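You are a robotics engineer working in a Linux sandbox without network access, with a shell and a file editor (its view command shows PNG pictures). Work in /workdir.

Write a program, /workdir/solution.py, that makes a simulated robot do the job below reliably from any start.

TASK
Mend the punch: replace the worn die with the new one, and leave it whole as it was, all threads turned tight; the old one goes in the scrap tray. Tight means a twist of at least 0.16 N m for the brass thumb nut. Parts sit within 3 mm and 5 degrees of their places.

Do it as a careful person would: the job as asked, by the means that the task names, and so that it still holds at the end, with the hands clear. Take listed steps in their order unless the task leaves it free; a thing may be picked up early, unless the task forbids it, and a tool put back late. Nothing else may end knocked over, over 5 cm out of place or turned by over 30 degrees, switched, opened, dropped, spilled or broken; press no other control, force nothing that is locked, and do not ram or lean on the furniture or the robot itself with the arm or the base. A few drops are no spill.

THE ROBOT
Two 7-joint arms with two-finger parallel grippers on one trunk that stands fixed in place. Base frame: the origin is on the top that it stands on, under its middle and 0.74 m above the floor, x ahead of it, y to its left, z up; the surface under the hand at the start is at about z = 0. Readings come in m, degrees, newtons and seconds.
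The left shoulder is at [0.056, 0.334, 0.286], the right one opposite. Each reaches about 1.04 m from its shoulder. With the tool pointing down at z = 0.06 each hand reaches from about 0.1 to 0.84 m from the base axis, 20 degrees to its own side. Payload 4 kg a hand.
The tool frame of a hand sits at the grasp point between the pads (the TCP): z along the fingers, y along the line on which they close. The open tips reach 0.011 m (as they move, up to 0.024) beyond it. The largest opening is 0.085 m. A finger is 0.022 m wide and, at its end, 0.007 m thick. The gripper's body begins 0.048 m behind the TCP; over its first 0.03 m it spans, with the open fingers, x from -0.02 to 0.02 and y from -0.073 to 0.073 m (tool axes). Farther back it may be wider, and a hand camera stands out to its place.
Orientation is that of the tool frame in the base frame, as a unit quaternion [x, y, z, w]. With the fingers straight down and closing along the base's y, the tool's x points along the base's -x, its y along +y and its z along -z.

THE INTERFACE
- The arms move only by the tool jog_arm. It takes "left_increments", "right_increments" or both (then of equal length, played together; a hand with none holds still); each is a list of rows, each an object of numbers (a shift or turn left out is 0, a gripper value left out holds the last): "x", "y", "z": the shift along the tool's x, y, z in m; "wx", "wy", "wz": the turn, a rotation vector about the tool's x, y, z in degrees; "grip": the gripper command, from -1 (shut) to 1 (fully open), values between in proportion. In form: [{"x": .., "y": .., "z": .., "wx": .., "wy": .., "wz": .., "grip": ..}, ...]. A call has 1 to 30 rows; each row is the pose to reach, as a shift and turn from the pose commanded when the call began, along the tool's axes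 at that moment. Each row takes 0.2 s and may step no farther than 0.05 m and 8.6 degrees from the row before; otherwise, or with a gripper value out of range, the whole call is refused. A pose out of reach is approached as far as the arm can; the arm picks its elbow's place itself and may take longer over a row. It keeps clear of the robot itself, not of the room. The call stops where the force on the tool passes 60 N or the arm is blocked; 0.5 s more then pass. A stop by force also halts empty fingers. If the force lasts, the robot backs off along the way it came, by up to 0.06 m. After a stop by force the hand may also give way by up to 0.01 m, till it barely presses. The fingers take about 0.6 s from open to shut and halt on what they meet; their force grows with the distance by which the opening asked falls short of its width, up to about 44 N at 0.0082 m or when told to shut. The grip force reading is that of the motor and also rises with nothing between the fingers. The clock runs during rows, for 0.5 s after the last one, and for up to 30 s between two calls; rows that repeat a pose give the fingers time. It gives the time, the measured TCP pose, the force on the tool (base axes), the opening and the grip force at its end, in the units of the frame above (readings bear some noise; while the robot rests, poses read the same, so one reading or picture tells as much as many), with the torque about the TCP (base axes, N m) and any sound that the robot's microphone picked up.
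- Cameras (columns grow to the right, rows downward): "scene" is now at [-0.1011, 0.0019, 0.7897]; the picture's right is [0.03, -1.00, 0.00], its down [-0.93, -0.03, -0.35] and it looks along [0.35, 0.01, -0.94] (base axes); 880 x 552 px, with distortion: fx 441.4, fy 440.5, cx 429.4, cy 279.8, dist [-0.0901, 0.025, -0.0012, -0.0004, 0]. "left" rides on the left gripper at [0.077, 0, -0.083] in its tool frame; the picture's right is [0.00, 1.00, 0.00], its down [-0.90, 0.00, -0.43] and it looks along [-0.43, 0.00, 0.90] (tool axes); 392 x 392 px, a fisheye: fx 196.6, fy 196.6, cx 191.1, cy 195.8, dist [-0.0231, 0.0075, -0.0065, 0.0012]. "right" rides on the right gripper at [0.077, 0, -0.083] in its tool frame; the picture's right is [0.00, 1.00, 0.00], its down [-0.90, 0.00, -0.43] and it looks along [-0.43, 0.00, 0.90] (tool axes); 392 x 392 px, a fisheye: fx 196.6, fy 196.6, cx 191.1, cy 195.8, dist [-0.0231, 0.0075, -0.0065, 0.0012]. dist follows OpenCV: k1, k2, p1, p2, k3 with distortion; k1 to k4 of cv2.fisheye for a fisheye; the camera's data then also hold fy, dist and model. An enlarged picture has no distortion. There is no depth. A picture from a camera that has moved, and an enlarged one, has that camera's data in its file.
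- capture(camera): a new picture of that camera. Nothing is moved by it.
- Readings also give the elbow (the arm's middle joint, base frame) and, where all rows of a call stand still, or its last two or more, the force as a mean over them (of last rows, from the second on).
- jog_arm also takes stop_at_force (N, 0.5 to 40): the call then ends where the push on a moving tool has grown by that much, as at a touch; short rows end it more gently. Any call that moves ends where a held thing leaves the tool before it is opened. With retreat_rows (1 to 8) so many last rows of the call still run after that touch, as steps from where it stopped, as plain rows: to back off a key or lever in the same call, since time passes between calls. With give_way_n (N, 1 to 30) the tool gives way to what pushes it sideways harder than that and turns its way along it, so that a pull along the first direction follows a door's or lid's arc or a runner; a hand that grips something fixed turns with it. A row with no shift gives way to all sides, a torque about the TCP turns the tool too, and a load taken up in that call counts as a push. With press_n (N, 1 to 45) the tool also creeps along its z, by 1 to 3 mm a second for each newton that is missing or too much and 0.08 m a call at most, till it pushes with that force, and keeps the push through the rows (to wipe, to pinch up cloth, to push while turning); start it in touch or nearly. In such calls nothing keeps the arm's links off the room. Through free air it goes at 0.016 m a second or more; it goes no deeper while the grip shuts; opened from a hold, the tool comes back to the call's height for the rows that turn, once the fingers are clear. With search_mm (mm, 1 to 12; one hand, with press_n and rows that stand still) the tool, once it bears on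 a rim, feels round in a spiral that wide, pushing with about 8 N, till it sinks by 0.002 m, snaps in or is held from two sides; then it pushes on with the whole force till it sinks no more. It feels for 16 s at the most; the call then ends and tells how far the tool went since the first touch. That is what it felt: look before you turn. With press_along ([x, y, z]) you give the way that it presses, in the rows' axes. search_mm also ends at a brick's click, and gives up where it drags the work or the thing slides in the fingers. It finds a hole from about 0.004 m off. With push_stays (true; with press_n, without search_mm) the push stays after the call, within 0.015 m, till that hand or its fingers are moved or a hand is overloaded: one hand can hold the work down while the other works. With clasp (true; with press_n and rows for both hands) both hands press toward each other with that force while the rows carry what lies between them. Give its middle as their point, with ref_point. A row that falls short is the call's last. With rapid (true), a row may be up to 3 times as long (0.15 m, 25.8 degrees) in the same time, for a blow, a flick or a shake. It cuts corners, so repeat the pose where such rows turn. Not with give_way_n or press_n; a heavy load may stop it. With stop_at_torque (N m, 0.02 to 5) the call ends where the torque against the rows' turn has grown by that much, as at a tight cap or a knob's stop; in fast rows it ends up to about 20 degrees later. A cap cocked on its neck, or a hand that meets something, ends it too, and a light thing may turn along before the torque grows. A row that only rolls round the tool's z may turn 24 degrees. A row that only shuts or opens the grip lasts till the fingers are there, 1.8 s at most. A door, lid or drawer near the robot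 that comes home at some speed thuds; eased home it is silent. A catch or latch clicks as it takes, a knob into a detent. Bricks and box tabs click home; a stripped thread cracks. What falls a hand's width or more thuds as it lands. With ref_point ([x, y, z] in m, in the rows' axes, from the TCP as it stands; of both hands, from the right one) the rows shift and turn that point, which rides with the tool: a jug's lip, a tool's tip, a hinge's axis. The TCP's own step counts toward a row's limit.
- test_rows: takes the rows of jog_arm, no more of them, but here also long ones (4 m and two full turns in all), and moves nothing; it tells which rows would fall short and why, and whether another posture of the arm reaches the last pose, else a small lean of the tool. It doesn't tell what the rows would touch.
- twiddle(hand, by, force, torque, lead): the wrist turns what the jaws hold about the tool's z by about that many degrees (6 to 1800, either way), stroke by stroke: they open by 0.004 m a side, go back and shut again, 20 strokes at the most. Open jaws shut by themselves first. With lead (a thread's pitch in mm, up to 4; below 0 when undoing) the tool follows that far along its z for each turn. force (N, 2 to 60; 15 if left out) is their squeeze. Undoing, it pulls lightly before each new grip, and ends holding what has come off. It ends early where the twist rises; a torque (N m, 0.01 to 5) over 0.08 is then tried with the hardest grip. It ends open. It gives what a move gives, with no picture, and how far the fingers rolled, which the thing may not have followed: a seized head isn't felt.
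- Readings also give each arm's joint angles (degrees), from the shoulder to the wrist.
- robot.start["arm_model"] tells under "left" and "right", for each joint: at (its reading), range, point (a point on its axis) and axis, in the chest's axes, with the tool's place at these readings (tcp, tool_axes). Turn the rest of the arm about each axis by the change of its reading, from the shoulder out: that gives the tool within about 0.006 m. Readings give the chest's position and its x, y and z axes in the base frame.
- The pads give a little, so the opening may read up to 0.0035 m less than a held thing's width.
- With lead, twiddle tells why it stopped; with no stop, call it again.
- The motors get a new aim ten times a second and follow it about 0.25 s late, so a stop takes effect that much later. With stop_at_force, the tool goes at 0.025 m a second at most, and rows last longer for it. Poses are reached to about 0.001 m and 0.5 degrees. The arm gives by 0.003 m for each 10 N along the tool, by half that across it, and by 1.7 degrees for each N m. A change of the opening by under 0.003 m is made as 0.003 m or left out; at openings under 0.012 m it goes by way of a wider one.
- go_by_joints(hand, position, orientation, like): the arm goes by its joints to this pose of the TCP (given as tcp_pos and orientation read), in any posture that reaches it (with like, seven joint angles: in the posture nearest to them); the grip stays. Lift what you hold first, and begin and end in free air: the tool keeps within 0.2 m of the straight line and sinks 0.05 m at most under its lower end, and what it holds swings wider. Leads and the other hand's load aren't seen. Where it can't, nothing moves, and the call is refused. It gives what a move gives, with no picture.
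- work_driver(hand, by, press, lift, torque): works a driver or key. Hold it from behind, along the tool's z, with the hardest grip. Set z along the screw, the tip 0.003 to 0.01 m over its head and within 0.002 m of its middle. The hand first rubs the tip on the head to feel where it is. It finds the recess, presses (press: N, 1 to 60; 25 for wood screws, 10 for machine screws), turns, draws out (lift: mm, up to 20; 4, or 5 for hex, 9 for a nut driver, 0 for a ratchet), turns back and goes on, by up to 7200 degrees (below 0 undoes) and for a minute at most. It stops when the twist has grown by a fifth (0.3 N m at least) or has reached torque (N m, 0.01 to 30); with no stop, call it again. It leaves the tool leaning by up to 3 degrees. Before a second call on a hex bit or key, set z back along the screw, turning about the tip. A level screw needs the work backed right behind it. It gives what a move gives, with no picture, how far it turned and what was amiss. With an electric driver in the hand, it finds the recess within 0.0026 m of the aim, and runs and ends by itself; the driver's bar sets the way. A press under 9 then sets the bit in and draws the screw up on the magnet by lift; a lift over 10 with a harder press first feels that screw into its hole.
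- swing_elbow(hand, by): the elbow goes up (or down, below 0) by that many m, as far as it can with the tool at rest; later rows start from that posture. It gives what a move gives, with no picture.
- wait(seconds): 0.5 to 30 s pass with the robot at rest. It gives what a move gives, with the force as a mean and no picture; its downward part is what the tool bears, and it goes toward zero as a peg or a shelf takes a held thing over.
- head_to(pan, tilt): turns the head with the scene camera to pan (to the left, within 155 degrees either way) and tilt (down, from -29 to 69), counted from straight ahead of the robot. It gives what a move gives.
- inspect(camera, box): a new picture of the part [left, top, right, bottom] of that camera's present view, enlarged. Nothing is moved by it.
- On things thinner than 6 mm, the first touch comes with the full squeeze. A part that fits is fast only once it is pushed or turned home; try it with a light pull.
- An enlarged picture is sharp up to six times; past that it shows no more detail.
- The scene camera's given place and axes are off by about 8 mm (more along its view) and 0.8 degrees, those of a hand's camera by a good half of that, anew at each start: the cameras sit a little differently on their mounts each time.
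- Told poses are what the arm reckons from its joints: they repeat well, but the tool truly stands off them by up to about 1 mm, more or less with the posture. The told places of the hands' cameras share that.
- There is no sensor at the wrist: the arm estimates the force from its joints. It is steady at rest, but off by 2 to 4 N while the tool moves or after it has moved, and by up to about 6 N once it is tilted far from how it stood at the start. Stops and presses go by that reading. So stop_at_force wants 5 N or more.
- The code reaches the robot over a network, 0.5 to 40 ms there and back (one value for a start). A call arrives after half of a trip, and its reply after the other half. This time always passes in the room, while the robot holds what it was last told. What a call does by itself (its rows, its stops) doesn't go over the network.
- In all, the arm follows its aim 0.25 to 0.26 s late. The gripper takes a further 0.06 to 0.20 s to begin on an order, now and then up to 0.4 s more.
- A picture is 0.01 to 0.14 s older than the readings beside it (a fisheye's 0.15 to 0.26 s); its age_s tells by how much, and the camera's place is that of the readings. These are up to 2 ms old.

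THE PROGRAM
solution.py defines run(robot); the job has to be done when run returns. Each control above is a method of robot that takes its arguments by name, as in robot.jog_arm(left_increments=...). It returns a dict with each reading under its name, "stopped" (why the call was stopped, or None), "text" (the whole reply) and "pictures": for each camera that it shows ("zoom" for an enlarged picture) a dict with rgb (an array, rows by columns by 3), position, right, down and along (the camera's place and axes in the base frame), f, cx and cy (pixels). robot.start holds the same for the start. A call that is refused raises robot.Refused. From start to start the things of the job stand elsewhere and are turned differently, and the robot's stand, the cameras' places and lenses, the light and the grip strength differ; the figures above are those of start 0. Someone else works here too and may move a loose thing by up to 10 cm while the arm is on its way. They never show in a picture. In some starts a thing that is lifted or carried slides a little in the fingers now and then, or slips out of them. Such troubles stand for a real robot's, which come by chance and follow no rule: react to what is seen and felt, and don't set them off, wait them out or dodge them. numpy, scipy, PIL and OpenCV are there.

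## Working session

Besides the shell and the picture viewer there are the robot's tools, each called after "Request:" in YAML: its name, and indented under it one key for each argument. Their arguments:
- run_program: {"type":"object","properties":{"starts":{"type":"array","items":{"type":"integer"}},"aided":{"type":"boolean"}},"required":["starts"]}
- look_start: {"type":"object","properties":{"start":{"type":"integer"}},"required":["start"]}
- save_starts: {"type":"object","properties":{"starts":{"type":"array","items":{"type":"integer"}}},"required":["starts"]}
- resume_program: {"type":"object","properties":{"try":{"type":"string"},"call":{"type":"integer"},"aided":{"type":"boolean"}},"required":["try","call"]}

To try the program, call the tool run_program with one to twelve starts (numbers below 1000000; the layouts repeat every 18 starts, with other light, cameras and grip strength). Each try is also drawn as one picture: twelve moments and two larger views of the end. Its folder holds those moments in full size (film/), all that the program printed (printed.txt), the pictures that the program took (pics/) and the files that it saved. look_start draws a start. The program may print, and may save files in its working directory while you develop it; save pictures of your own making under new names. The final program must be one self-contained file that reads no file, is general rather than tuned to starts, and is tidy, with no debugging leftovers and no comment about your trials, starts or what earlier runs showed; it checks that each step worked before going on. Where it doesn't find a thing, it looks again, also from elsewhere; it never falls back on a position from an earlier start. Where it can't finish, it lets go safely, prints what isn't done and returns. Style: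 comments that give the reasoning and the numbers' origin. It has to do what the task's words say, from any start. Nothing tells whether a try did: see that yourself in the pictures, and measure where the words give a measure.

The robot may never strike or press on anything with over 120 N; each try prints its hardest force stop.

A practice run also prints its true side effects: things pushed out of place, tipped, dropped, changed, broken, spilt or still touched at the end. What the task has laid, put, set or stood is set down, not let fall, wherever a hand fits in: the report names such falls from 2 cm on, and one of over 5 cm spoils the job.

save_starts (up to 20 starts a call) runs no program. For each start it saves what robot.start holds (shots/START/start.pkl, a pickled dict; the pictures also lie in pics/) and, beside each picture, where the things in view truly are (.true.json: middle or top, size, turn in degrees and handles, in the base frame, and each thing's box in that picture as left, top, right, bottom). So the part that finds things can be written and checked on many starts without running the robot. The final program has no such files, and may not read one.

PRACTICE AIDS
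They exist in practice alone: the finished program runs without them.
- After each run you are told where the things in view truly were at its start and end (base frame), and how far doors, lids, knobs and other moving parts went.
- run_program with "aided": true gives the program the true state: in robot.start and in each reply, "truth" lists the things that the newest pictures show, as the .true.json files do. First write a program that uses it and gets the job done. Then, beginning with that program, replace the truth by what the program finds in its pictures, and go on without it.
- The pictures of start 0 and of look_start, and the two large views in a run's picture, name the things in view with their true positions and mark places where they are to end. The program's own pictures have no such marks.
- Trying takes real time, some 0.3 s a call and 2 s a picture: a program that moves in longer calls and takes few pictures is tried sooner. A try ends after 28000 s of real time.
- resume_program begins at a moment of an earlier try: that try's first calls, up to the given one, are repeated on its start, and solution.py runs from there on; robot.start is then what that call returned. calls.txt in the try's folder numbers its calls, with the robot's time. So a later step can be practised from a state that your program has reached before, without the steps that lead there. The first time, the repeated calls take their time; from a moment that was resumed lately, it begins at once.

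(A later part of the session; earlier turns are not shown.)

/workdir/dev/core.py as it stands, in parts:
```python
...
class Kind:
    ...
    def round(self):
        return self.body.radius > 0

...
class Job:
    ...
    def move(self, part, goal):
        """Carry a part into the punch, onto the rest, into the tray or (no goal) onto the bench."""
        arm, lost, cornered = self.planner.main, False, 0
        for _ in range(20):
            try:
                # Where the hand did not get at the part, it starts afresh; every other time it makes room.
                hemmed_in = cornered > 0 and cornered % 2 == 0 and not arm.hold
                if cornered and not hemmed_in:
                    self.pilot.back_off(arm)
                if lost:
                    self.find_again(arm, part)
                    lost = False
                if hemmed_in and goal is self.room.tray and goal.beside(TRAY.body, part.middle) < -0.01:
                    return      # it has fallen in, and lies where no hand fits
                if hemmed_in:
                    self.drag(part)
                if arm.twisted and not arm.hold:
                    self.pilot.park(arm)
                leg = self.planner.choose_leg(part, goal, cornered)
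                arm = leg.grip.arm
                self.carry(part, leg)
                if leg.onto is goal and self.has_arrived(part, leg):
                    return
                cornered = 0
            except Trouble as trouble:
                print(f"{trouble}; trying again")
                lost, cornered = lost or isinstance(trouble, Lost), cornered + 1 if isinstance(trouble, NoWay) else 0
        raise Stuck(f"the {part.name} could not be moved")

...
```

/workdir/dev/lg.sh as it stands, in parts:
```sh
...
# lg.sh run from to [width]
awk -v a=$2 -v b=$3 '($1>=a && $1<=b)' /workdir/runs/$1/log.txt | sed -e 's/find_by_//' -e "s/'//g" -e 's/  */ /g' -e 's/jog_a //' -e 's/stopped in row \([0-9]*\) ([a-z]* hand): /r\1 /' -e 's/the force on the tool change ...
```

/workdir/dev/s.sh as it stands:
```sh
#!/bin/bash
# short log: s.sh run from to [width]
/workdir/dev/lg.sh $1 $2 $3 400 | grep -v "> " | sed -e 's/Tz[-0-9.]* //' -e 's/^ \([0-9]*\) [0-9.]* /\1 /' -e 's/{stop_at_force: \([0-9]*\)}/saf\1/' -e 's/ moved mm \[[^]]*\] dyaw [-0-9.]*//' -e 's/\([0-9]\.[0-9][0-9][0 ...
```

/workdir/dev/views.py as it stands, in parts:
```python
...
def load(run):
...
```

Request:
run_program:
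  starts: [72,74,75,77,78,79,80,82,83,85,87,88]
  aided: true

```text
start 72: the program ran to its end; ended at 1794 s after 915 calls; force stops 0; side effects: die scrap was pushed out of place; picture: runs/022_start72/film.png
truly, at the start (base frame, m): new die middle [0.045, -0.131, 0.01], turned -87.0 degrees; yellow stripper plate middle [0.143, 0.107, 0.042], turned -88.0 degrees; red urethane spring middle [0.141, 0.165, 0.063], turned -88.0 degrees; red urethane spring middle [0.145, 0.049, 0.063], turned -88.0 degrees; punch holder plate middle [0.143, 0.107, 0.082], turned -88.0 degrees; brass thumb nut middle [0.141, 0.165, 0.104], turned -88.0 degrees; brass thumb nut middle [0.145, 0.049, 0.104], turned -88.0 degrees; worn die middle [0.143, 0.107, 0.026], turned -88.0 degrees; scrap tray top [0.214, -0.18, 0.005], turned -88.0 degrees; leaflet middle [0.397, 0.177, 0.133], turned -94.0 degrees; red scrap tray middle [0.214, -0.18, 0.016], turned -88.0 degrees; ear defenders middle [0.484, -0.42, 0.041], turned -78.0 degrees; safety goggles middle [0.462, 0.64, 0.037], turned -103.0 degrees
truly, at the end (base frame, m): new die middle [0.223, -0.294, 0.015], turned 97.0 degrees; yellow stripper plate middle [0.398, -0.198, 0.005], turned -150.0 degrees; red urethane spring middle [0.236, 0.108, 0.016], turned -83.0 degrees; red urethane spring middle [0.218, -0.036, 0.016], turned -88.0 degrees; punch holder plate middle [0.212, 0.379, 0.049], turned -120.0 degrees; brass thumb nut middle [0.241, 0.267, 0.009], turned 178.0 degrees; brass thumb nut middle [0.344, -0.126, 0.009], turned -34.0 degrees; worn die middle [0.174, -0.255, 0.015], turned -77.0 degrees; scrap tray top [0.197, -0.25, 0.005], turned -60.0 degrees; safety goggles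 middle [0.462, 0.64, 0.037], turned -103.0 degrees
737: Stopped: the new die could not be moved.
END sim 1794 calls 739 cpu 365

start 74: the program ran to its end; ended at 1925 s after 943 calls; force stops 0; side effects: none; picture: runs/022_start74/film.png
truly, at the start (base frame, m): new die middle [0.107, -0.059, 0.01], turned -128.0 degrees; yellow stripper plate middle [0.161, 0.082, 0.042], turned -95.0 degrees; red urethane spring middle [0.156, 0.024, 0.063], turned -95.0 degrees; punch holder plate middle [0.161, 0.082, 0.082], turned -95.0 degrees; brass thumb nut middle [0.166, 0.14, 0.104], turned -95.0 degrees; brass thumb nut middle [0.156, 0.024, 0.104], turned -95.0 degrees; scrap tray top [0.195, -0.212, 0.005], turned -95.0 degrees; leaflet middle [0.403, 0.001, 0.133], turned -93.0 degrees; red scrap tray middle [0.195, -0.212, 0.016], turned -95.0 degrees
truly, at the end (base frame, m): yellow stripper plate middle [0.161, 0.082, 0.042], turned -95.0 degrees; punch holder plate middle [0.161, 0.082, 0.082], turned -95.0 degrees; brass thumb nut middle [0.166, 0.14, 0.104], turned -109.0 degrees; brass thumb nut middle [0.449, 0.695, 0.015], turned 74.0 degrees; worn die middle [0.196, -0.211, 0.015], turned 110.0 degrees; scrap tray top [0.195, -0.212, 0.005], turned -95.0 degrees
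800: Stopped: the right nut could not be moved.
END sim 1925 calls 800 cpu 446

start 75: the program ran to its end; ended at 1721 s after 890 calls; force stops 0; side effects: none; picture: runs/022_start75/film.png
truly, at the start (base frame, m): new die middle [0.004, -0.149, 0.01], turned -6.0 degrees; yellow stripper plate middle [0.172, -0.016, 0.042], turned -100.0 degrees; red urethane spring middle [0.182, 0.041, 0.063], turned -100.0 degrees; red urethane spring middle [0.162, -0.073, 0.063], turned -100.0 degrees; punch holder plate middle [0.172, -0.016, 0.082], turned -100.0 degrees; brass thumb nut middle [0.182, 0.041, 0.104], turned -100.0 degrees; brass thumb nut middle [0.162, -0.073, 0.104], turned -100.0 degrees; scrap tray top [0.18, -0.312, 0.005], turned -100.0 degrees; leaflet middle [0.42, -0.169, 0.133], turned -110.0 degrees; ear defenders middle [0.391, -0.604, 0.041], turned -90.0 degrees; red scrap tray middle [0.18, -0.312, 0.016], turned -100.0 degrees
truly, at the end (base frame, m): yellow stripper plate middle [0.172, -0.016, 0.042], turned -100.0 degrees; red urethane spring middle [0.183, 0.041, 0.063], turned -123.0 degrees; punch holder plate middle [0.172, -0.016, 0.082], turned -100.0 degrees; brass thumb nut middle [0.182, 0.041, 0.104], turned 96.0 degrees; brass thumb nut middle [0.162, -0.073, 0.104], turned 35.0 degrees; worn die middle [0.185, -0.297, 0.015], turned -111.0 degrees; scrap tray top [0.18, -0.312, 0.005], turned -100.0 degrees; ear defenders middle [0.391, -0.604, 0.041], turned -90.0 degrees
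END sim 1721 calls 784 cpu 232

start 77: the program ran to its end; ended at 1247 s after 639 calls; force stops 0; side effects: none; picture: runs/022_start77/film.png
truly, at the start (base frame, m): new die middle [0.298, -0.218, 0.01], turned -49.0 degrees; yellow stripper plate middle [0.199, -0.247, 0.042], turned -59.0 degrees; red urethane spring middle [0.169, -0.197, 0.063], turned -59.0 degrees; red urethane spring middle [0.229, -0.297, 0.063], turned -59.0 degrees; punch holder plate middle [0.199, -0.247, 0.082], turned -59.0 degrees; brass thumb nut middle [0.169, -0.197, 0.104], turned -59.0 degrees; brass thumb nut middle [0.229, -0.297, 0.104], turned -59.0 degrees; scrap tray top [0.4, -0.465, 0.005], turned -59.0 degrees; red scrap tray middle [0.4, -0.465, 0.016], turned -59.0 degrees; leaflet middle [0.473, -0.108, 0.133], turned -53.0 degrees
truly, at the end (base frame, m): yellow stripper plate middle [0.199, -0.247, 0.042], turned -59.0 degrees; red urethane spring middle [0.169, -0.197, 0.063], turned -69.0 degrees; red urethane spring middle [0.228, -0.297, 0.063], turned -40.0 degrees; punch holder plate middle [0.199, -0.247, 0.082], turned -59.0 degrees; brass thumb nut middle [0.169, -0.197, 0.104], turned 167.0 degrees; brass thumb nut middle [0.229, -0.297, 0.104], turned -10.0 degrees; worn die middle [0.385, -0.441, 0.015], turned 153.0 degrees; scrap tray top [0.4, -0.465, 0.005], turned -59.0 degrees; leaflet middle [0.473, -0.108, 0.133], turned -53.0 degrees; safety goggles middle [0.223, 0.374, 0.037], turned -74.0 degrees
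END sim 1246 calls 573 cpu 142

start 78: the program ran to its end; ended at 1682 s after 844 calls; force stops 4, the hardest at 60 N; side effects: none; picture: runs/022_start78/film.png
truly, at the start (base frame, m): new die middle [0.257, 0.158, 0.01], turned 60.0 degrees; yellow stripper plate middle [0.158, 0.121, 0.042], turned -103.0 degrees; red urethane spring middle [0.171, 0.177, 0.063], turned -103.0 degrees; punch holder plate middle [0.158, 0.121, 0.082], turned -103.0 degrees; brass thumb nut middle [0.171, 0.177, 0.104], turned -103.0 degrees; brass thumb nut middle [0.144, 0.065, 0.104], turned -103.0 degrees; scrap tray top [0.15, -0.175, 0.005], turned -103.0 degrees; leaflet middle [0.416, 0.014, 0.133], turned -89.0 degrees; safety goggles middle [0.607, 0.55, 0.037], turned -118.0 degrees
truly, at the end (base frame, m): new die middle [0.158, 0.121, 0.026], turned 2.0 degrees; yellow stripper plate middle [0.158, 0.121, 0.042], turned -103.0 degrees; red urethane spring middle [0.171, 0.178, 0.063], turned 172.0 degrees; punch holder plate middle [0.158, 0.121, 0.082], turned -103.0 degrees; brass thumb nut middle [0.171, 0.177, 0.104], turned -138.0 degrees; brass thumb nut middle [0.144, 0.065, 0.104], turned -126.0 degrees; worn die middle [0.146, -0.179, 0.015], turned -137.0 degrees; scrap tray top [0.15, -0.175, 0.005], turned -103.0 degrees; ear defenders middle [0.378, -0.507, 0.041], turned -110.0 degrees
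END sim 1682 calls 733 cpu 190

start 79: the program ran to its end; ended at 1103 s after 529 calls; force stops 0; side effects: none; picture: runs/022_start79/film.png
truly, at the start (base frame, m): new die middle [0.213, 0.085, 0.01], turned 53.0 degrees; yellow stripper plate middle [0.123, 0.089, 0.042], turned -80.0 degrees; red urethane spring middle [0.113, 0.146, 0.063], turned -80.0 degrees; red urethane spring middle [0.133, 0.032, 0.063], turned -80.0 degrees; punch holder plate middle [0.123, 0.089, 0.082], turned -80.0 degrees; brass thumb nut middle [0.113, 0.146, 0.104], turned -80.0 degrees; brass thumb nut middle [0.133, 0.032, 0.104], turned -80.0 degrees; worn die middle [0.123, 0.089, 0.026], turned -80.0 degrees; scrap tray top [0.231, -0.187, 0.005], turned -80.0 degrees; leaflet middle [0.424, 0.084, 0.133], turned -92.0 degrees; red scrap tray middle [0.231, -0.187, 0.016], turned -80.0 degrees; safety goggles middle [0.371, 0.659, 0.037], turned -95.0 degrees
truly, at the end (base frame, m): new die middle [0.123, 0.089, 0.026], turned 122.0 degrees; yellow stripper plate middle [0.123, 0.089, 0.042], turned -80.0 degrees; red urethane spring middle [0.113, 0.147, 0.063], turned -71.0 degrees; red urethane spring middle [0.133, 0.032, 0.063], turned -72.0 degrees; punch holder plate middle [0.123, 0.089, 0.082], turned -81.0 degrees; brass thumb nut middle [0.113, 0.146, 0.104], turned 165.0 degrees; brass thumb nut middle [0.133, 0.032, 0.104], turned -132.0 degrees; worn die middle [0.235, -0.191, 0.015], turned -143.0 degrees; scrap tray top [0.232, -0.189, 0.005], turned -80.0 degrees; safety goggles middle [0.371, 0.659, 0.037], turned -95.0 degrees
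END sim 1103 calls 480 cpu 105

start 80: the program ran to its end; ended at 2466 s after 1124 calls; force stops 0; side effects: none; picture: runs/022_start80/film.png
truly, at the start (base frame, m): new die middle [0.259, 0.018, 0.01], turned -8.0 degrees; yellow stripper plate middle [0.17, 0.096, 0.042], turned -87.0 degrees; punch holder plate middle [0.17, 0.096, 0.082], turned -87.0 degrees; brass thumb nut middle [0.168, 0.153, 0.104], turned -87.0 degrees; brass thumb nut middle [0.173, 0.038, 0.104], turned -87.0 degrees; scrap tray top [0.245, -0.191, 0.005], turned -87.0 degrees; leaflet middle [0.46, 0.107, 0.133], turned -76.0 degrees; red scrap tray middle [0.245, -0.191, 0.016], turned -87.0 degrees
truly, at the end (base frame, m): new die middle [0.171, 0.096, 0.026], turned 54.0 degrees; yellow stripper plate middle [0.171, 0.096, 0.042], turned -87.0 degrees; punch holder plate middle [0.171, 0.096, 0.082], turned -87.0 degrees; brass thumb nut middle [0.168, 0.153, 0.104], turned 5.0 degrees; brass thumb nut middle [0.173, 0.038, 0.104], turned -89.0 degrees; worn die middle [0.24, -0.192, 0.015], turned -149.0 degrees; scrap tray top [0.232, -0.194, 0.005], turned -93.0 degrees
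END sim 2466 calls 975 cpu 684

start 82: the program ran to its end; ended at 1839 s after 846 calls; force stops 0; side effects: none; picture: runs/022_start82/film.png
truly, at the start (base frame, m): new die middle [0.126, -0.069, 0.01], turned 58.0 degrees; yellow stripper plate middle [0.139, 0.119, 0.042], turned -77.0 degrees; red urethane spring middle [0.126, 0.175, 0.063], turned -77.0 degrees; red urethane spring middle [0.153, 0.063, 0.063], turned -77.0 degrees; punch holder plate middle [0.139, 0.119, 0.082], turned -77.0 degrees; brass thumb nut middle [0.126, 0.175, 0.104], turned -77.0 degrees; brass thumb nut middle [0.153, 0.063, 0.104], turned -77.0 degrees; scrap tray top [0.265, -0.149, 0.005], turned -77.0 degrees; leaflet middle [0.395, 0.109, 0.133], turned -77.0 degrees; red scrap tray middle [0.265, -0.149, 0.016], turned -77.0 degrees; safety goggles middle [0.351, 0.703, 0.037], turned -92.0 degrees
truly, at the end (base frame, m): yellow stripper plate middle [0.139, 0.119, 0.042], turned -77.0 degrees; red urethane spring middle [0.126, 0.175, 0.063], turned -78.0 degrees; red urethane spring middle [0.153, 0.063, 0.063], turned -48.0 degrees; punch holder plate middle [0.139, 0.119, 0.082], turned -77.0 degrees; brass thumb nut middle [0.126, 0.175, 0.104], turned 63.0 degrees; brass thumb nut middle [0.153, 0.063, 0.104], turned -13.0 degrees; worn die middle [0.264, -0.148, 0.015], turned -106.0 degrees; scrap tray top [0.265, -0.149, 0.005], turned -77.0 degrees; safety goggles middle [0.351, 0.703, 0.037], turned -92.0 degrees
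END sim 1839 calls 745 cpu 382

start 83: the program ran to its end; ended at 849 s after 460 calls; force stops 0; side effects: die scrap was pushed out of place; picture: runs/022_start83/film.png
truly, at the start (base frame, m): new die middle [0.054, 0.091, 0.01], turned 138.0 degrees; yellow stripper plate middle [0.199, 0.124, 0.042], turned -95.0 degrees; red urethane spring middle [0.204, 0.182, 0.063], turned -95.0 degrees; red urethane spring middle [0.194, 0.066, 0.063], turned -95.0 degrees; punch holder plate middle [0.199, 0.124, 0.082], turned -95.0 degrees; brass thumb nut middle [0.204, 0.182, 0.104], turned -95.0 degrees; brass thumb nut middle [0.194, 0.066, 0.104], turned -95.0 degrees; scrap tray top [0.236, -0.17, 0.005], turned -95.0 degrees; safety goggles middle [0.579, 0.615, 0.037], turned -110.0 degrees; leaflet middle [0.442, 0.011, 0.133], turned -97.0 degrees; red scrap tray middle [0.236, -0.17, 0.016], turned -95.0 degrees
truly, at the end (base frame, m): new die middle [0.054, 0.091, 0.01], turned 138.0 degrees; yellow stripper plate middle [0.199, 0.124, 0.042], turned -95.0 degrees; red urethane spring middle [0.308, 0.181, 0.016], turned -118.0 degrees; red urethane spring middle [0.469, 0.45, 0.016], turned -114.0 degrees; punch holder plate middle [0.305, 0.399, 0.049], turned -85.0 degrees; brass thumb nut middle [0.2, 0.306, 0.009], turned 131.0 degrees; brass thumb nut middle [0.255, -0.036, 0.009], turned 177.0 degrees; worn die middle [0.199, 0.124, 0.026], turned -95.0 degrees; scrap tray top [0.218, -0.219, 0.005], turned -108.0 degrees
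377: Stopped: the stripper plate could not be moved.
END sim 849 calls 377 cpu 106

start 85: the program ran to its end; ended at 1841 s after 809 calls; force stops 0; side effects: die ring worn was dropped, not set down; picture: runs/022_start85/film.png
truly, at the start (base frame, m): new die middle [0.081, -0.195, 0.01], turned 0.0 degrees; yellow stripper plate middle [0.148, 0.118, 0.042], turned -90.0 degrees; red urethane spring middle [0.148, 0.176, 0.063], turned -90.0 degrees; red urethane spring middle [0.148, 0.06, 0.063], turned -90.0 degrees; punch holder plate middle [0.148, 0.118, 0.082], turned -90.0 degrees; brass thumb nut middle [0.148, 0.176, 0.104], turned -90.0 degrees; brass thumb nut middle [0.148, 0.06, 0.104], turned -90.0 degrees; scrap tray top [0.189, -0.052, 0.005], turned -137.0 degrees; leaflet middle [0.434, 0.159, 0.133], turned -92.0 degrees; red scrap tray middle [0.189, -0.052, 0.016], turned -137.0 degrees
truly, at the end (base frame, m): new die middle [0.148, 0.118, 0.026], turned 83.0 degrees; yellow stripper plate middle [0.148, 0.118, 0.042], turned -90.0 degrees; red urethane spring middle [0.148, 0.176, 0.063], turned -90.0 degrees; red urethane spring middle [0.148, 0.06, 0.063], turned -75.0 degrees; punch holder plate middle [0.148, 0.118, 0.082], turned 90.0 degrees; brass thumb nut middle [0.148, 0.176, 0.104], turned 84.0 degrees; brass thumb nut middle [0.148, 0.06, 0.104], turned -129.0 degrees; worn die middle [0.233, -0.037, 0.015], turned -50.0 degrees; scrap tray top [0.192, -0.054, 0.005], turned -137.0 degrees
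END sim 1841 calls 708 cpu 423

start 87: the program ran to its end; ended at 2773 s after 1471 calls; force stops 0; side effects: none; picture: runs/022_start87/film.png
truly, at the start (base frame, m): new die middle [0.254, -0.423, 0.01], turned -47.0 degrees; yellow stripper plate middle [0.199, -0.26, 0.042], turned -78.0 degrees; red urethane spring middle [0.187, -0.204, 0.063], turned -78.0 degrees; red urethane spring middle [0.211, -0.317, 0.063], turned -78.0 degrees; punch holder plate middle [0.199, -0.26, 0.082], turned -78.0 degrees; brass thumb nut middle [0.187, -0.204, 0.104], turned -78.0 degrees; brass thumb nut middle [0.211, -0.317, 0.104], turned -78.0 degrees; scrap tray top [0.166, -0.559, 0.005], turned 17.0 degrees; ear defenders middle [0.622, -0.724, 0.041], turned -68.0 degrees; red scrap tray middle [0.166, -0.559, 0.016], turned 17.0 degrees; leaflet middle [0.421, -0.234, 0.133], turned -88.0 degrees
truly, at the end (base frame, m): yellow stripper plate middle [0.199, -0.261, 0.042], turned -78.0 degrees; red urethane spring middle [0.187, -0.204, 0.063], turned -154.0 degrees; red urethane spring middle [0.21, -0.317, 0.063], turned -92.0 degrees; punch holder plate middle [0.199, -0.261, 0.082], turned -78.0 degrees; brass thumb nut middle [0.187, -0.204, 0.104], turned 85.0 degrees; brass thumb nut middle [0.211, -0.317, 0.104], turned 100.0 degrees; red scrap tray middle [0.166, -0.559, 0.016], turned 17.0 degrees
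END sim 2773 calls 1254 cpu 516

start 88: the program ran to its end; ended at 1465 s after 685 calls; force stops 0; side effects: none; picture: runs/022_start88/film.png
truly, at the start (base frame, m): new die middle [0.234, 0.022, 0.01], turned -123.0 degrees; yellow stripper plate middle [0.18, 0.158, 0.042], turned -89.0 degrees; red urethane spring middle [0.179, 0.216, 0.063], turned -89.0 degrees; red urethane spring middle [0.182, 0.1, 0.063], turned -89.0 degrees; punch holder plate middle [0.18, 0.158, 0.082], turned -89.0 degrees; brass thumb nut middle [0.179, 0.216, 0.104], turned -89.0 degrees; brass thumb nut middle [0.182, 0.1, 0.104], turned -89.0 degrees; scrap tray top [0.248, -0.13, 0.005], turned -89.0 degrees; leaflet middle [0.443, 0.266, 0.133], turned -77.0 degrees; red scrap tray middle [0.248, -0.13, 0.016], turned -89.0 degrees; safety goggles middle [0.507, 0.687, 0.037], turned -104.0 degrees
truly, at the end (base frame, m): new die middle [0.18, 0.159, 0.026], turned -2.0 degrees; yellow stripper plate middle [0.181, 0.158, 0.042], turned -88.0 degrees; red urethane spring middle [0.179, 0.217, 0.063], turned 169.0 degrees; red urethane spring middle [0.182, 0.101, 0.063], turned 3.0 degrees; punch holder plate middle [0.181, 0.159, 0.082], turned -88.0 degrees; brass thumb nut middle [0.179, 0.216, 0.104], turned 85.0 degrees; brass thumb nut middle [0.182, 0.1, 0.104], turned 1.0 degrees; worn die middle [0.248, -0.132, 0.015], turned -160.0 degrees; scrap tray top [0.248, -0.13, 0.005], turned -89.0 degrees
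END sim 1465 calls 612 cpu 265
```

```bash
cd /workdir; for s in 72 74 75 77 78 79 80 82 83 85 87 88; do echo "== $s staged $(grep -c STAGED runs/022_start$s/log.txt) slips $(grep -c 'left the tool' runs/022_start$s/log.txt)"; grep PRINT runs/022_start$s/log.txt | sed -e 's/  */ /g' -e 's/^ \([0-9]*\) [0-9.]* /\1 /' -e 's/PRINT //; s/; trying again//' | cut -c1-70 | tr '\n' ';' | cut -c1-1300; echo; done
```

```text
== 72 staged 5 slips 1
81 the right nut is not in the fingers;145 STAGED left nut tilt 25.0 [0.22 0.22 0.08];150 the left nut is not in the fingers;186 STAGED holder plate tilt 0.0 [0.23 0.25 0.1 ];191 the holder plate is not in the fingers;303 the right hand was stopped on its way;329 STAGED left spring tilt 0.0 [0.2 0.13 0.07];334 the left spring is not in the fingers;388 the tray is not where it was;391 STAGED worn die tilt 0.0 [ 0.23 -0.16 0.07];396 the worn die is not in the fingers;463 STAGED new die tilt 0.0 [ 0.26 -0.2 0.09];468 the new die is not in the fingers;482 there is no way to carry the new die;484 there is no way to carry the new die;486 the left hand was stopped on its way;488 there is no way to carry the new die;494 the new die had to be drawn aside;521 the fingers met something at the new die;549 the fingers met something at the new die;570 the new die had to be drawn aside;592 the fingers met something at the new die;617 the fingers did not close on the new die alone;633 no hand gets at the new die;646 the fingers did not close on the new die alone;662 no hand gets at the new die;669 the fingers met something at the new die;683 no hand gets at the new die;694 the fingers did not close on the new die alone;708 no hand gets at the new die;719 the fingers did not close on the new die 

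== 74 staged 4 slips 1
124 STAGED holder plate tilt 15.0 [0.28 0.27 0.13];129 the holder plate is not in the fingers;190 the holder plate is not in the fingers;330 STAGED worn die tilt 0.0 [ 0.23 -0.13 0.08];335 the worn die is not in the fingers;370 the new die is not where it was;415 STAGED new die tilt 0.0 [0.18 0.07 0.07];420 the new die is not in the fingers;570 STAGED right nut tilt 25.0 [0.23 0.04 0.12];575 the right nut is not in the fingers;782 there is no way to carry the right nut;784 there is no way to carry the right nut;784 no hand gets at the right nut;786 there is no way to carry the right nut;786 no hand gets at the right nut;788 there is no way to carry the right nut;788 no hand gets at the right nut;790 there is no way to carry the right nut;790 no hand gets at the right nut;792 there is no way to carry the right nut;792 no hand gets at the right nut;794 there is no way to carry the right nut;794 no hand gets at the right nut;796 there is no way to carry the right nut;796 no hand gets at the right nut;798 there is no way to carry the right nut;798 no hand gets at the right nut;800 there is no way to carry the right nut;800 no hand gets at the right nut;800 Stopped: the right nut could not be moved.;800 Not done: right nut to the punch;

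== 75 staged 5 slips 3
74 STAGED right nut tilt 0.0 [ 0.23 -0.12 0.08];79 the right nut is not in the fingers;168 STAGED right spring tilt 0.0 [ 0.2 -0.02 0.11];173 the right spring is not in the fingers;209 STAGED left spring tilt 0.0 [0.18 0.04 0.16];214 the left spring is not in the fingers;286 STAGED stripper plate tilt 15.0 [0.37 0.11 0.07];291 the stripper plate is not in the fingers;309 the stripper plate is not where it was;350 the tray is not where it was;368 STAGED new die tilt 0.0 [ 0.16 -0.14 0.09];373 the new die is not in the fingers;454 the new die is not in the fingers;477 the new die is not in the fingers;607 the left nut is not in the fingers;

== 77 staged 4 slips 0
69 STAGED right nut tilt 0.0 [ 0.25 -0.29 0.15];74 the right nut is not in the fingers;195 STAGED stripper plate tilt 15.0 [ 0.25 -0.13 0.08];200 the stripper plate is not in the fingers;269 STAGED worn die tilt 0.0 [ 0.24 -0.23 0.08];274 the worn die is not in the fingers;299 the tray is not where it was;356 STAGED left spring tilt 0.0 [ 0.18 -0.18 0.16];361 the left spring is not in the fingers;

== 78 staged 5 slips 0
73 STAGED right nut tilt 25.0 [0.23 0.07 0.09];78 the right nut is not in the fingers;101 the right hand was stopped on its way;103 the right hand was stopped on its way;105 the right hand was stopped on its way;208 STAGED right spring tilt 0.0 [0.19 0.02 0.07];213 the right spring is not in the fingers;269 STAGED left spring tilt 55.0 [0.21 0.18 0.16];274 the left spring is not in the fingers;324 STAGED worn die tilt 0.0 [0.17 0.1 0.07];329 the worn die is not in the fingers;473 STAGED left nut tilt 0.0 [0.23 0.14 0.07];478 the left nut is not in the fingers;

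== 79 staged 3 slips 0
174 STAGED stripper plate tilt 15.0 [ 0.24 -0.05 0.09];179 the stripper plate is not in the fingers;204 there is no way to carry the stripper plate;257 STAGED new die tilt 0.0 [0.14 0.09 0.07];262 the new die is not in the fingers;371 STAGED left nut tilt 0.0 [0.22 0.18 0.07];376 the left nut is not in the fingers;

== 80 staged 5 slips 3
112 STAGED left nut tilt 0.0 [0.19 0.14 0.16];117 the left nut is not in the fingers;175 STAGED right spring tilt 0.0 [0.21 0.06 0.09];180 the right spring is not in the fingers;230 STAGED stripper plate tilt 15.0 [ 0.35 -0.16 0.09];235 the stripper plate is not in the fingers;260 there is no way to carry the stripper plate;345 STAGED left spring tilt 25.0 [ 0.32 -0.05 0.08];350 the left spring is not in the fingers;382 the left spring is not in the fingers;460 STAGED holder plate tilt 15.0 [0.26 0.31 0.14];465 the holder plate is not in the fingers;602 the fingers met something at the holder plate;654 the fingers met something at the holder plate;705 the holder plate had to be drawn aside;828 the right nut is not in the fingers;900 the right nut is not in the fingers;

== 82 staged 4 slips 0
115 STAGED left nut tilt 0.0 [0.19 0.15 0.13];120 the left nut is not in the fingers;172 STAGED right spring tilt 0.0 [ 0.35 -0.18 0.07];177 the right spring is not in the fingers;328 STAGED holder plate tilt 15.0 [0.22 0.35 0.15];333 the holder plate is not in the fingers;646 STAGED right nut tilt 25.0 [0.22 0.1 0.12];651 the right nut is not in the fingers;

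== 83 staged 2 slips 1
139 STAGED right spring tilt 0.0 [ 0.23 -0.01 0.07];148 the right spring finds no footing;152 the right spring finds no footing;156 the right spring finds no footing;160 the right spring finds no footing;164 the right spring finds no footing;168 the right spring finds no footing;172 the right spring finds no footing;174 the right spring is not in the fingers;280 the left spring is not in the fingers;300 STAGED left spring tilt 25.0 [0.26 0.22 0.08];305 the left spring is not in the fingers;319 there is no way to carry the left spring;322 there is no way to carry the left spring;328 the left spring had to be drawn aside;356 there is no way to carry the stripper plate;359 there is no way to carry the stripper plate;359 there is no way to carry the stripper plate;361 there is no way to carry the stripper plate;361 there is no way to carry the stripper plate;363 there is no way to carry the stripper plate;363 there is no way to carry the stripper plate;365 there is no way to carry the stripper plate;365 there is no way to carry the stripper plate;367 there is no way to carry the stripper plate;367 there is no way to carry the stripper plate;369 there is no way to carry the stripper plate;369 there is no way to carry the stripper plate;371 there is no way to carry the stripper plate;3

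== 85 staged 4 slips 0
196 STAGED worn die tilt 45.0 [ 0.22 -0.11 0.12];201 the worn die is not in the fingers;215 there is no way to carry the worn die;218 there is no way to carry the worn die;227 STAGED new die tilt 25.0 [0.22 0.01 0.1 ];232 the new die is not in the fingers;329 STAGED holder plate tilt 15.000000000000002 [0.25 0.35 0.14];334 the holder plate is not in the fingers;503 the right hand was stopped on its way;577 STAGED right nut tilt 0.0 [0.24 0.12 0.07];582 the right nut is not in the fingers;

== 87 staged 5 slips 0
125 STAGED left nut tilt 0.0 [ 0.23 -0.16 0.12];130 the left nut is not in the fingers;205 the fingers met something at the left nut;291 the fingers met something at the left nut;363 the left nut had to be drawn aside;434 the fingers met something at the left nut;508 the fingers met something at the left nut;564 the left nut had to be drawn aside;680 STAGED worn die tilt 0.0 [ 0.12 -0.11 0.07];685 the worn die is not in the fingers;731 the new die is not where it was;749 the new die is not where it was;789 STAGED stripper plate tilt 15.0 [0.31 0.06 0.11];794 the stripper plate is not in the fingers;862 STAGED left spring tilt 0.0 [ 0.18 -0.16 0.12];867 the left spring is not in the fingers;1056 2313.6 STAGED right spring tilt 0.0 [0.33 0.05 0.11];1061 2320.0 the right spring is not in the fingers;1175 2562.4 the fingers did not close on the right nut alone;

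== 88 staged 5 slips 0
77 STAGED right nut tilt 0.0 [0.26 0.02 0.07];82 the right nut is not in the fingers;190 STAGED holder plate tilt 15.0 [0.26 0.23 0.11];195 the holder plate is not in the fingers;293 STAGED right spring tilt 0.0 [0.31 0.02 0.07];298 the right spring is not in the fingers;342 STAGED left spring tilt 25.0 [0.28 0.21 0.08];347 the left spring is not in the fingers;400 STAGED worn die tilt 0.0 [ 0.18 -0.09 0.1 ];405 the worn die is not in the fingers;
```

```bash
cd /workdir && cat dev/lg.sh; dev/lg.sh 022_start78 92 110 260
```

```text
#!/bin/bash
# lg.sh run from to [width]
awk -v a=$2 -v b=$3 '($1>=a && $1<=b)' /workdir/runs/$1/log.txt | sed -e 's/find_by_//' -e "s/'//g" -e 's/  */ /g' -e 's/jog_a //' -e 's/stopped in row \([0-9]*\) ([a-z]* hand): /r\1 /' -e 's/the force on the tool changed by as much as was asked; the commanded pose[a-z ]*/touch /' -e 's/; the commanded pose is now the measured one//' | grep -v "> park" | cut -c1-${4:-220}
 92 230.4 SEE find_fallen pic 92 right nut scores [0.89, 0.88, 0.54] at [ 0.2508 0.0558 -0.0092] moved mm [ 10.5 -3.9 -68.5] dyaw -122.5 miss mm [ 1.1 -0.5] top -8.6 tilt 2/180
 92 230.4 EXAMINED [0.2498 0.0567 0.007 ] ypr 11 -1 -177 s0.78 miss mm [-0.2 0.7] top 1.3 tilt 177/180
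 92 230.4 > choose_leg right nut 
 92 230.4 LEG right 40.0 w 0.0293 top [-1. 0. -0.1] pick [ 0.2518 0.0453 0.0254 100.2524 40. ] put [ 0.2721 -0.3234 0.0278 -90. -45. ] onto None
 92 230.4 > take right nut 
 93 235.4 . r 1 p [0.2485 0.0562 0.1601] y129.9 l-0.2 w0.0455 F [0.5 0.4 1.6] Tz0.14 J40,31,-35,101,21,55,47 
 94 238.6 . r 13 p [0.2519 0.0452 0.075 ] y100.4 l40.0 w0.0455 F [1.4 0.3 2. ] Tz0.27 J4,49,-48,135,9,-11,56 
 95 241.9 . swing r 0 {by: 0.3} p [0.2519 0.0449 0.0755] y100.4 l40.0 w0.0455 F [1.3 0.3 0.8] Tz0.19 J31,37,-9,136,69,-32,-8 REACHw 1 
 96 242.8 . r 2 p [0.2514 0.0453 0.0528] y100.1 l40.0 w0.0455 F [1.8 0.1 1.2] Tz0.34 J33,41,-7,136,62,-35,-0 
 97 244.5 . r 6 {stop_at_force: 10} p [0.2519 0.0457 0.0263] y100.0 l40.0 w0.0455 F [2.5 0.3 1.1] Tz0.34 J35,46,-4,136,57,-38,6 
 98 245.7 . r 1 p [0.2518 0.0457 0.0263] y100.0 l40.0 w0.0296 F [3.1 0.8 1.3] Tz0.35 J35,46,-4,136,57,-38,6 
 99 247.2 . r 5 p [0.2521 0.0454 0.0635] y100.0 l39.9 w0.0296 F [ 1.9 -0.7 0.5] Tz0.22 J33,39,-8,136,65,-34,-4 
 99 247.2 > set_down right nut 
 100 252.7 . r 24 p [ 0.272 -0.1821 0.1281] y-4.3 l-6.3 w0.0296 F [ 1. 0.1 -0.4] Tz0.30 J13,16,-21,130,3,40,-40 
 101 257.7 . r 23 p [ 0.2725 -0.3231 0.0804] y270.0 l-45.4 w0.0296 F [1.8 1.3 1. ] Tz0.27 J-53,40,-10,134,-36,46,-12 STOP r23 the force on the tool passed its limit at 60 N (the readings are from after th 
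 101 257.7 ! NoWay in set_down: the right hand was stopped on its way
 101 257.7 PRINT the right hand was stopped on its way; trying again
 102 261.2 . r 13 p [ 0.2725 -0.3726 0.081 ] y-89.8 l-45.3 w0.0296 F [3.1 1.3 0.7] Tz0.23 J-55,41,-5,127,-30,53,-13 
 102 261.2 > choose_leg right nut 
 102 261.2 LEG right 40.0 w 0.0293 top [-1. 0. -0.1] pick None put [ 0.2721 -0.3234 0.0278 -90. -45. ] onto None
 102 261.2 > set_down right nut 
 103 265.0 . r 13 p [ 0.2717 -0.3222 0.0759] y269.9 l-45.3 w0.0296 F [1.9 0.6 0.2] Tz0.35 J-52,41,-9,134,-37,45,-11 STOP r13 the force on the tool passed its limit at 60 N (the readings are from after th 
 103 265.0 ! NoWay in set_down: the right hand was stopped on its way
 103 265.0 PRINT the right hand was stopped on its way; trying again
 104 268.5 . r 13 p [ 0.2716 -0.372 0.082 ] y-89.8 l-45.2 w0.0296 F [1.9 0.9 0.8] Tz0.24 J-55,40,-5,128,-30,53,-12 STOP r13 the force on the tool passed its limit at 60 N (the readings are from after th 
 104 268.5 > choose_leg right nut 
 104 268.5 LEG right 40.0 w 0.0293 top [-1. 0. -0.1] pick None put [ 0.2721 -0.3234 0.0278 -90. -45. ] onto None
 104 268.5 > set_down right nut 
 105 272.3 . r 13 p [ 0.2717 -0.3224 0.0735] y-89.9 l-46.1 w0.0296 F [1.3 0.5 0.8] Tz0.27 J-50,42,-7,134,-37,47,-10 STOP r13 the force on the tool passed its limit at 60 N (the readings are from after th 
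 105 272.3 ! NoWay in set_down: the right hand was stopped on its way
 105 272.3 PRINT the right hand was stopped on its way; trying again
 106 275.7 . r 13 p [ 0.2715 -0.3722 0.0758] y269.8 l-44.4 w0.0296 F [0.5 0.8 7.3] Tz0.12 J-54,41,-3,129,-32,52,-10 
 106 275.7 > choose_leg right nut 
 106 275.7 LEG right 40.0 w 0.0293 top [-1. 0. -0.1] pick None put [ 0.2721 -0.3234 0.0278 -90. -45. ] onto None
 106 275.7 > set_down right nut 
 107 279.5 . r 13 p [ 0.2719 -0.3231 0.066 ] y-89.8 l-46.6 w0.0296 F [ 1.9 -0.4 0.7] Tz0.18 J-51,44,-6,134,-38,46,-8 
 108 282.5 . r 16 {stop_at_force: 8} p [ 0.272 -0.3224 0.0279] y-89.9 l-46.1 w0.0296 F [2.1 0. 0.6] Tz0.28 J-51,51,-8,133,-41,39,-3 STOP r12 touch 
 109 283.4 . r 1 p [ 0.272 -0.3224 0.0279] y-89.9 l-46.1 w0.0455 F [1.9 0.1 0.7] Tz0.29 J-51,51,-8,133,-41,39,-3 
 110 284.5 . r 3 p [ 0.2726 -0.3222 0.0779] y-89.9 l-46.0 w0.0455 F [2.6 0.4 0.7] Tz0.25 J-50,41,-6,134,-38,48,-9 
 110 284.5 > search right nut right
```

```bash
cd /workdir && dev/s.sh 022_start83 136 178 190; grep ROOM runs/022_start83/log.txt | cut -c1-900
```

```text
136 . r 2 p [0.194 0.066 0.104 ] y89.8 l-0.0 w0.045 F [-0.3 -0.6 -0.4] 
137 . r 6 saf10 p [0.194 0.066 0.075] y89.8 l-0.1 w0.045 F [0. 0. -0.5] 
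138 . r 1 p [0.194 0.066 0.075] y89.8 l0.1 w0.030 F [0.2 -0.3 -0.1] 
139 . r 11 p [0.194 0.066 0.156] y89.8 l0.1 w0.030 F [-0.4 -0.4 -1.4] 
139 PRINT STAGED right spring tilt 0.0 [0.23 -0.01 0.07]
140 . r 10 p [0.258 -0.045 0.066] y49.1 l0.1 w0.049 F [0.6 -2.5 -1.2] 
142 . r 1 p [0.258 -0.044 0.066] y49.3 l0.1 w0.059 F [0.4 -2.2 -1.2] 
143 . r 1 p [0.258 -0.044 0.066] y49.3 l0.1 w0.059 F [0.5 -2.2 -1.2] 
144 . r 1 p [0.258 -0.044 0.066] y49.2 l-0.0 w0.030 F [0.3 -1.9 -1.5] 
145 . r 21 p [0.361 -0.287 0.067] y-45.3 l0.2 w0.030 F [-1.9 -0.6 -0.3] 
146 . r 16 saf8 p [0.361 -0.288 0.049] y-45.3 l0.2 w0.030 F [-0.5 -1.3 -0.6] STOP r6 touch 
147 . r 12 saf8 p [0.361 -0.288 0.049] y-45.4 l0.2 w0.030 F [-0.6 -1.2 -1. ] STOP r2 touch 
148 . r 1 p [0.362 -0.288 0.066] y-44.9 l-0.0 w0.030 F [-0.5 -1.1 -1.4] 
148 ! Trouble in set_down: the right spring finds no footing
148 PRINT the right spring finds no footing; trying again
148 LEG right 0 w 0.03 top [0. 0. 1.] pick None put [0.164 -0.054 0.028 105. 0. ] onto None
149 . r 28 p [0.162 -0.054 0.065] y105.0 l-0.0 w0.030 F [0.6 -1.1 -0.5] 
150 . r 16 saf8 p [0.162 -0.054 0.049] y105.0 l0.0 w0.030 F [0.2 -0.1 0.7] STOP r6 touch 
151 . r 12 saf8 p [0.162 -0.054 0.049] y105.1 l0.2 w0.030 F [0.5 -0.4 0.5] STOP r2 touch 
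152 . r 1 p [0.163 -0.054 0.066] y105.1 l-0.3 w0.030 F [0.1 1.1 -0.8] 
152 ! Trouble in set_down: the right spring finds no footing
152 PRINT the right spring finds no footing; trying again
152 LEG right 0 w 0.03 top [0. 0. 1.] pick None put [0.326 0.252 0.028 120. 0. ] onto None
153 . r 20 p [0.327 0.252 0.067] y120.0 l0.0 w0.030 F [0. 0.5 -1.1] 
154 . r 16 saf8 p [0.327 0.252 0.051] y120.0 l0.1 w0.030 F [-0.3 0.4 0.6] STOP r7 touch 
155 . r 12 saf8 p [0.327 0.252 0.051] y120.0 l0.3 w0.030 F [-0.5 0.5 -0.2] STOP r3 touch 
156 . r 1 p [0.326 0.252 0.066] y120.0 l-0.2 w0.030 F [-0.1 -0.2 -1. ] 
156 ! Trouble in set_down: the right spring finds no footing
156 PRINT the right spring finds no footing; trying again
156 LEG right 0 w 0.03 top [0. 0. 1.] pick None put [0.308 0.108 0.028 165. 0. ] onto None
157 . r 11 p [0.307 0.108 0.066] y164.9 l-0.3 w0.030 F [-0.9 -1.7 -1.1] 
158 . r 16 saf8 p [0.308 0.107 0.051] y164.9 l-0.3 w0.030 F [-1. -0.2 0. ] STOP r6 touch 
159 . r 12 saf8 p [0.308 0.107 0.051] y164.8 l-0.3 w0.030 F [-0.7 -0.5 -0.2] STOP r3 touch 
160 . r 1 p [0.308 0.108 0.066] y165.3 l0.4 w0.030 F [-0.5 -0.4 -1.2] 
160 ! Trouble in set_down: the right spring finds no footing
160 PRINT the right spring finds no footing; trying again
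160 LEG right 0 w 0.03 top [0. 0. 1.] pick None put [0.29 0.018 0.028 45. 0. ] onto None
161 . r 22 p [0.289 0.017 0.066] y45.0 l-0.3 w0.030 F [0.3 -0.3 -1.5] 
162 . r 16 saf8 p [0.289 0.017 0.051 ] y45.0 l-0.4 w0.030 F [-0.4 -1. -0.7] STOP r7 touch 
163 . r 12 saf8 p [0.289 0.018 0.051] y45.0 l-0.3 w0.030 F [0.6 -0.1 -1.8] STOP r2 touch 
164 . r 1 p [0.289 0.017 0.065] y45.0 l0.3 w0.030 F [1.1 -0.9 -1.2] 
164 ! Trouble in set_down: the right spring finds no footing
164 PRINT the right spring finds no footing; trying again
164 LEG right 0 w 0.03 top [0. 0. 1.] pick None put [0.416 0.288 0.028 60. 0. ] onto None
165 . r 21 p [0.417 0.288 0.066] y59.6 l0.1 w0.030 F [-0.6 -1.1 -0.2] 
166 . r 16 saf8 p [0.417 0.288 0.051 ] y59.6 l0.1 w0.030 F [-1.4 -0.7 -0.1] STOP r7 touch 
167 . r 12 saf8 p [0.417 0.288 0.051 ] y59.6 l0.1 w0.030 F [-1.2 -1. 0.2] STOP r3 touch 
168 . r 1 p [0.415 0.287 0.065] y60.5 l-0.3 w0.030 F [-0.5 -0.2 -0.2] 
168 ! Trouble in set_down: the right spring finds no footing
168 PRINT the right spring finds no footing; trying again
168 LEG right 0 w 0.03 top [0. 0. 1.] pick None put [0.074 0.162 0.028 45. 0. ] onto None
169 . r 25 p [0.073 0.163 0.065] y45.0 l0.1 w0.030 F [-1.2 0.1 -0.7] 
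170 . r 16 saf8 p [0.073 0.162 0.051 ] y45.0 l0.1 w0.030 F [-0.7 0.5 0.9] STOP r6 touch 
171 . r 12 saf8 p [0.073 0.162 0.051 ] y45.0 l0.1 w0.030 F [-1.1 -0.2 0.6] STOP r3 touch 
172 . r 1 p [0.074 0.162 0.066] y44.8 l0.1 w0.030 F [-1. 0.1 0.2] 
172 ! Trouble in set_down: the right spring finds no footing
172 PRINT the right spring finds no footing; trying again
172 LEG right 0 w 0.03 top [0. 0. 1.] pick None put [0.308 0.18 0.028 75. 0. ] onto None
173 . r 17 p [0.307 0.179 0.065] y74.8 l0.3 w0.028 F [-0.3 -1. -0.6] 
174 . r 16 saf8 p [0.309 0.182 0.053] y74.8 l0.6 w0.000 F [0.8 -1. 13.3] STOP r9 touch 
174 ! Lost in set_down: the right spring is not in the fingers
174 PRINT the right spring is not in the fingers; trying again
175 . r 1 p [0.309 0.182 0.053] y74.8 l0.6 w0.046 F [0.3 -0.3 -0.9] 
176 . r 2 p [0.307 0.179 0.075 ] y74.8 l-0.2 w0.046 F [-0.3 -1.1 -1.4] 
178 . r 8 p [0.283 0.107 0.219] y70.0 l-0.1 w0.046 F [-1.6 -0.2 -0.1] 
  41   89.5   ROOM [('mast', [0.0, 0.0, 0.0], 0.0), ("mast's foot", [0.0, 0.0, 0.0], 0.0), ('pedestal', [0.06, 0.33, 0.0], 0.0), ('pedestal', [0.06, -0.33, 0.0], 0.0), ('punch', [0.199, 0.124, 0.0], -94.5), ('worn die', [0.199, 0.124, 0.016], -94.5), ('stripper plate', [0.199, 0.124, 0.037], -94.5), ('left spring', [0.203, 0.182, 0.047], -94.5), ('right spring', [0.194, 0.066, 0.047], -94.5), ('holder plate', [0.199, 0.124, 0.079], -94.5), ('left nut', [0.203, 0.182, 0.096], -94.5), ('right nut', [0.194, 0.066, 0.096], -94.5), ('leaflet', [0.482, 0.005, 0.0], -96.7), ('scrap tray', [0.235, -0.174, 0.0], -94.0), ('new die', [0.054, 0.091, 0.0], 70.0), ('rest', [0.299, 0.386, 0.0], -94.0), ('wall', [0.624, 0.091, 0.0], -94.5)]
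```

```bash
cd /workdir && export OMP_NUM_THREADS=1 && python3 - <<'E'
import pickle,json,glob
f=open('runs/022_start78/tape.pkl','rb'); st=pickle.load(f); n=0
while n<108:
    name,k,r=pickle.load(f)
    if name=='test_rows' or isinstance(r,str): continue
    n+=1
    if n in(103,):
        for row in k['right_increments']: print({a:round(b,4) for a,b in row.items()})
        print(r['text'][:1500])
for s in (6,24):
    for p in glob.glob(f'shots/{s}/pics/*.true.json'):
        d=json.load(open(p)); d=d if isinstance(d,list) else d.get('things',d)
        for t in d:
            if 'ear' in str(t.get('name')): print(s,t)
E
ls runs/022_start78/pics | head -30; ls runs/022_start78/film; sed -n '100,125p' runs/022_start78/calls.txt | cut -c1-200
```

```text
{'x': -0.0145, 'y': 0.0001, 'z': -0.0144, 'wx': 0.1887, 'wy': 0.0006, 'wz': -0.1904}
{'x': -0.0291, 'y': 0.0002, 'z': -0.0288, 'wx': 0.1887, 'wy': 0.0006, 'wz': -0.1904}
{'x': -0.0436, 'y': 0.0003, 'z': -0.0432, 'wx': 0.1887, 'wy': 0.0006, 'wz': -0.1904}
{'x': -0.0436, 'y': 0.0003, 'z': -0.0432, 'wx': 0.1887, 'wy': 0.0006, 'wz': -0.1904}
{'x': -0.0462, 'y': 0.0136, 'z': -0.0376, 'wx': 0.2056, 'wy': 0.0313, 'wz': -0.1736}
{'x': -0.0544, 'y': 0.0128, 'z': -0.022, 'wx': 0.2539, 'wy': 0.119, 'wz': -0.1257}
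{'x': -0.0679, 'y': 0.0136, 'z': -0.0082, 'wx': 0.3097, 'wy': 0.2204, 'wz': -0.0701}
{'x': -0.0729, 'y': 0.0005, 'z': -0.003, 'wx': 0.3305, 'wy': 0.2584, 'wz': -0.0492}
{'x': -0.0729, 'y': 0.0005, 'z': -0.003, 'wx': 0.3305, 'wy': 0.2584, 'wz': -0.0492}
{'x': -0.0566, 'y': 0.0004, 'z': 0.0131, 'wx': 0.3305, 'wy': 0.2584, 'wz': -0.0492}
{'x': -0.0404, 'y': 0.0003, 'z': 0.0293, 'wx': 0.3305, 'wy': 0.2584, 'wz': -0.0492}
{'x': -0.0241, 'y': 0.0002, 'z': 0.0454, 'wx': 0.3305, 'wy': 0.2584, 'wz': -0.0492}
{'x': -0.0241, 'y': 0.0002, 'z': 0.0454, 'wx': 0.3305, 'wy': 0.2584, 'wz': -0.0492}
time_s: 265.0
left_tcp_pos: [0.0597, 0.7092, 0.25]
left_orientation: [0.706, 0.708, 0.0, -0.001]
left_force: [-0.6, 1.3, -1.1]
left_torque: [-0.29, -0.2, 0.0]
left_gripper_width: 0.0853
left_gripper_force: 0.1
left_joint angles: [-63.0, 14.0, 34.0, 103.5, -8.6, 64.9, 9.7]
left_elbow: [0.102, 0.427, 0.6931]
right_tcp_pos: [0.2717, -0.3222, 0.0759]
right_orientation: [-0.652, 0.653, 0.272, 0.273]
right_force: [1.9, 0.6, 0.2]
right_torque: [-0.31, 0.22, 0.35]
right_gripper_width: 0.0296
right_gripper_force: 41.9
right_joint angles: [-52.3, 40.9, -9.4, 134.5, -36.7, 45.1, -11.2]
right_elbow: [0.2241, -0.551, 0.604]
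right joints allow a turn about the tool's z of: [220.0, -320.0]
chest position: [0.0, -0.0, 0.2858]
chest axes: [[1.0, 0.0, 0.0], [0.0, 1.0, 0.0], [0.0, 0.0, 1.0]]
head pan, tilt: [18.4, 68.8]
stops so far: 2, the hardest at 60 N
stopped in row 13 (right hand): the force on the tool passed its limit at 60 N (the readings are from after the stop); the commanded pose is now the measured one
000_left.json
000_left.png
000_right.json
000_right.png
000_scene.json
000_scene.png
012_scene.json
012_scene.png
019_right.json
019_right.png
023_zoom.json
023_zoom.png
028_zoom.json
028_zoom.png
033_zoom.json
033_zoom.png
039_zoom.json
039_zoom.png
044_zoom.json
044_zoom.png
049_right.json
049_right.png
052_zoom.json
052_zoom.png
057_zoom.json
057_zoom.png
062_zoom.json
062_zoom.png
067_right.json
067_right.png
00_0s.png
01_48s.png
02_95s.png
03_151s.png
04_242s.png
05_381s.png
06_589s.png
07_732s.png
08_909s.png
09_1121s.png
10_1379s.png
11_1682s.png
100 217.3 s inspect
101 217.8 s test_rows
102 222.6 s jog_arm
103 223.6 s wait
104 223.7 s inspect
105 224.1 s test_rows
106 229.4 s jog_arm
107 230.4 s wait
108 230.4 s inspect
109 234.6 s test_rows
110 235.4 s jog_arm
111 238.6 s jog_arm
112 241.9 s swing_elbow
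113 242.8 s jog_arm
114 244.5 s jog_arm
115 245.7 s jog_arm
116 247.2 s jog_arm
117 252.7 s jog_arm
118 257.7 s jog_arm
119 257.9 s test_rows
120 261.2 s jog_arm
121 261.7 s test_rows
122 265.0 s jog_arm
123 265.2 s test_rows
124 268.5 s jog_arm
125 269.0 s test_rows
```

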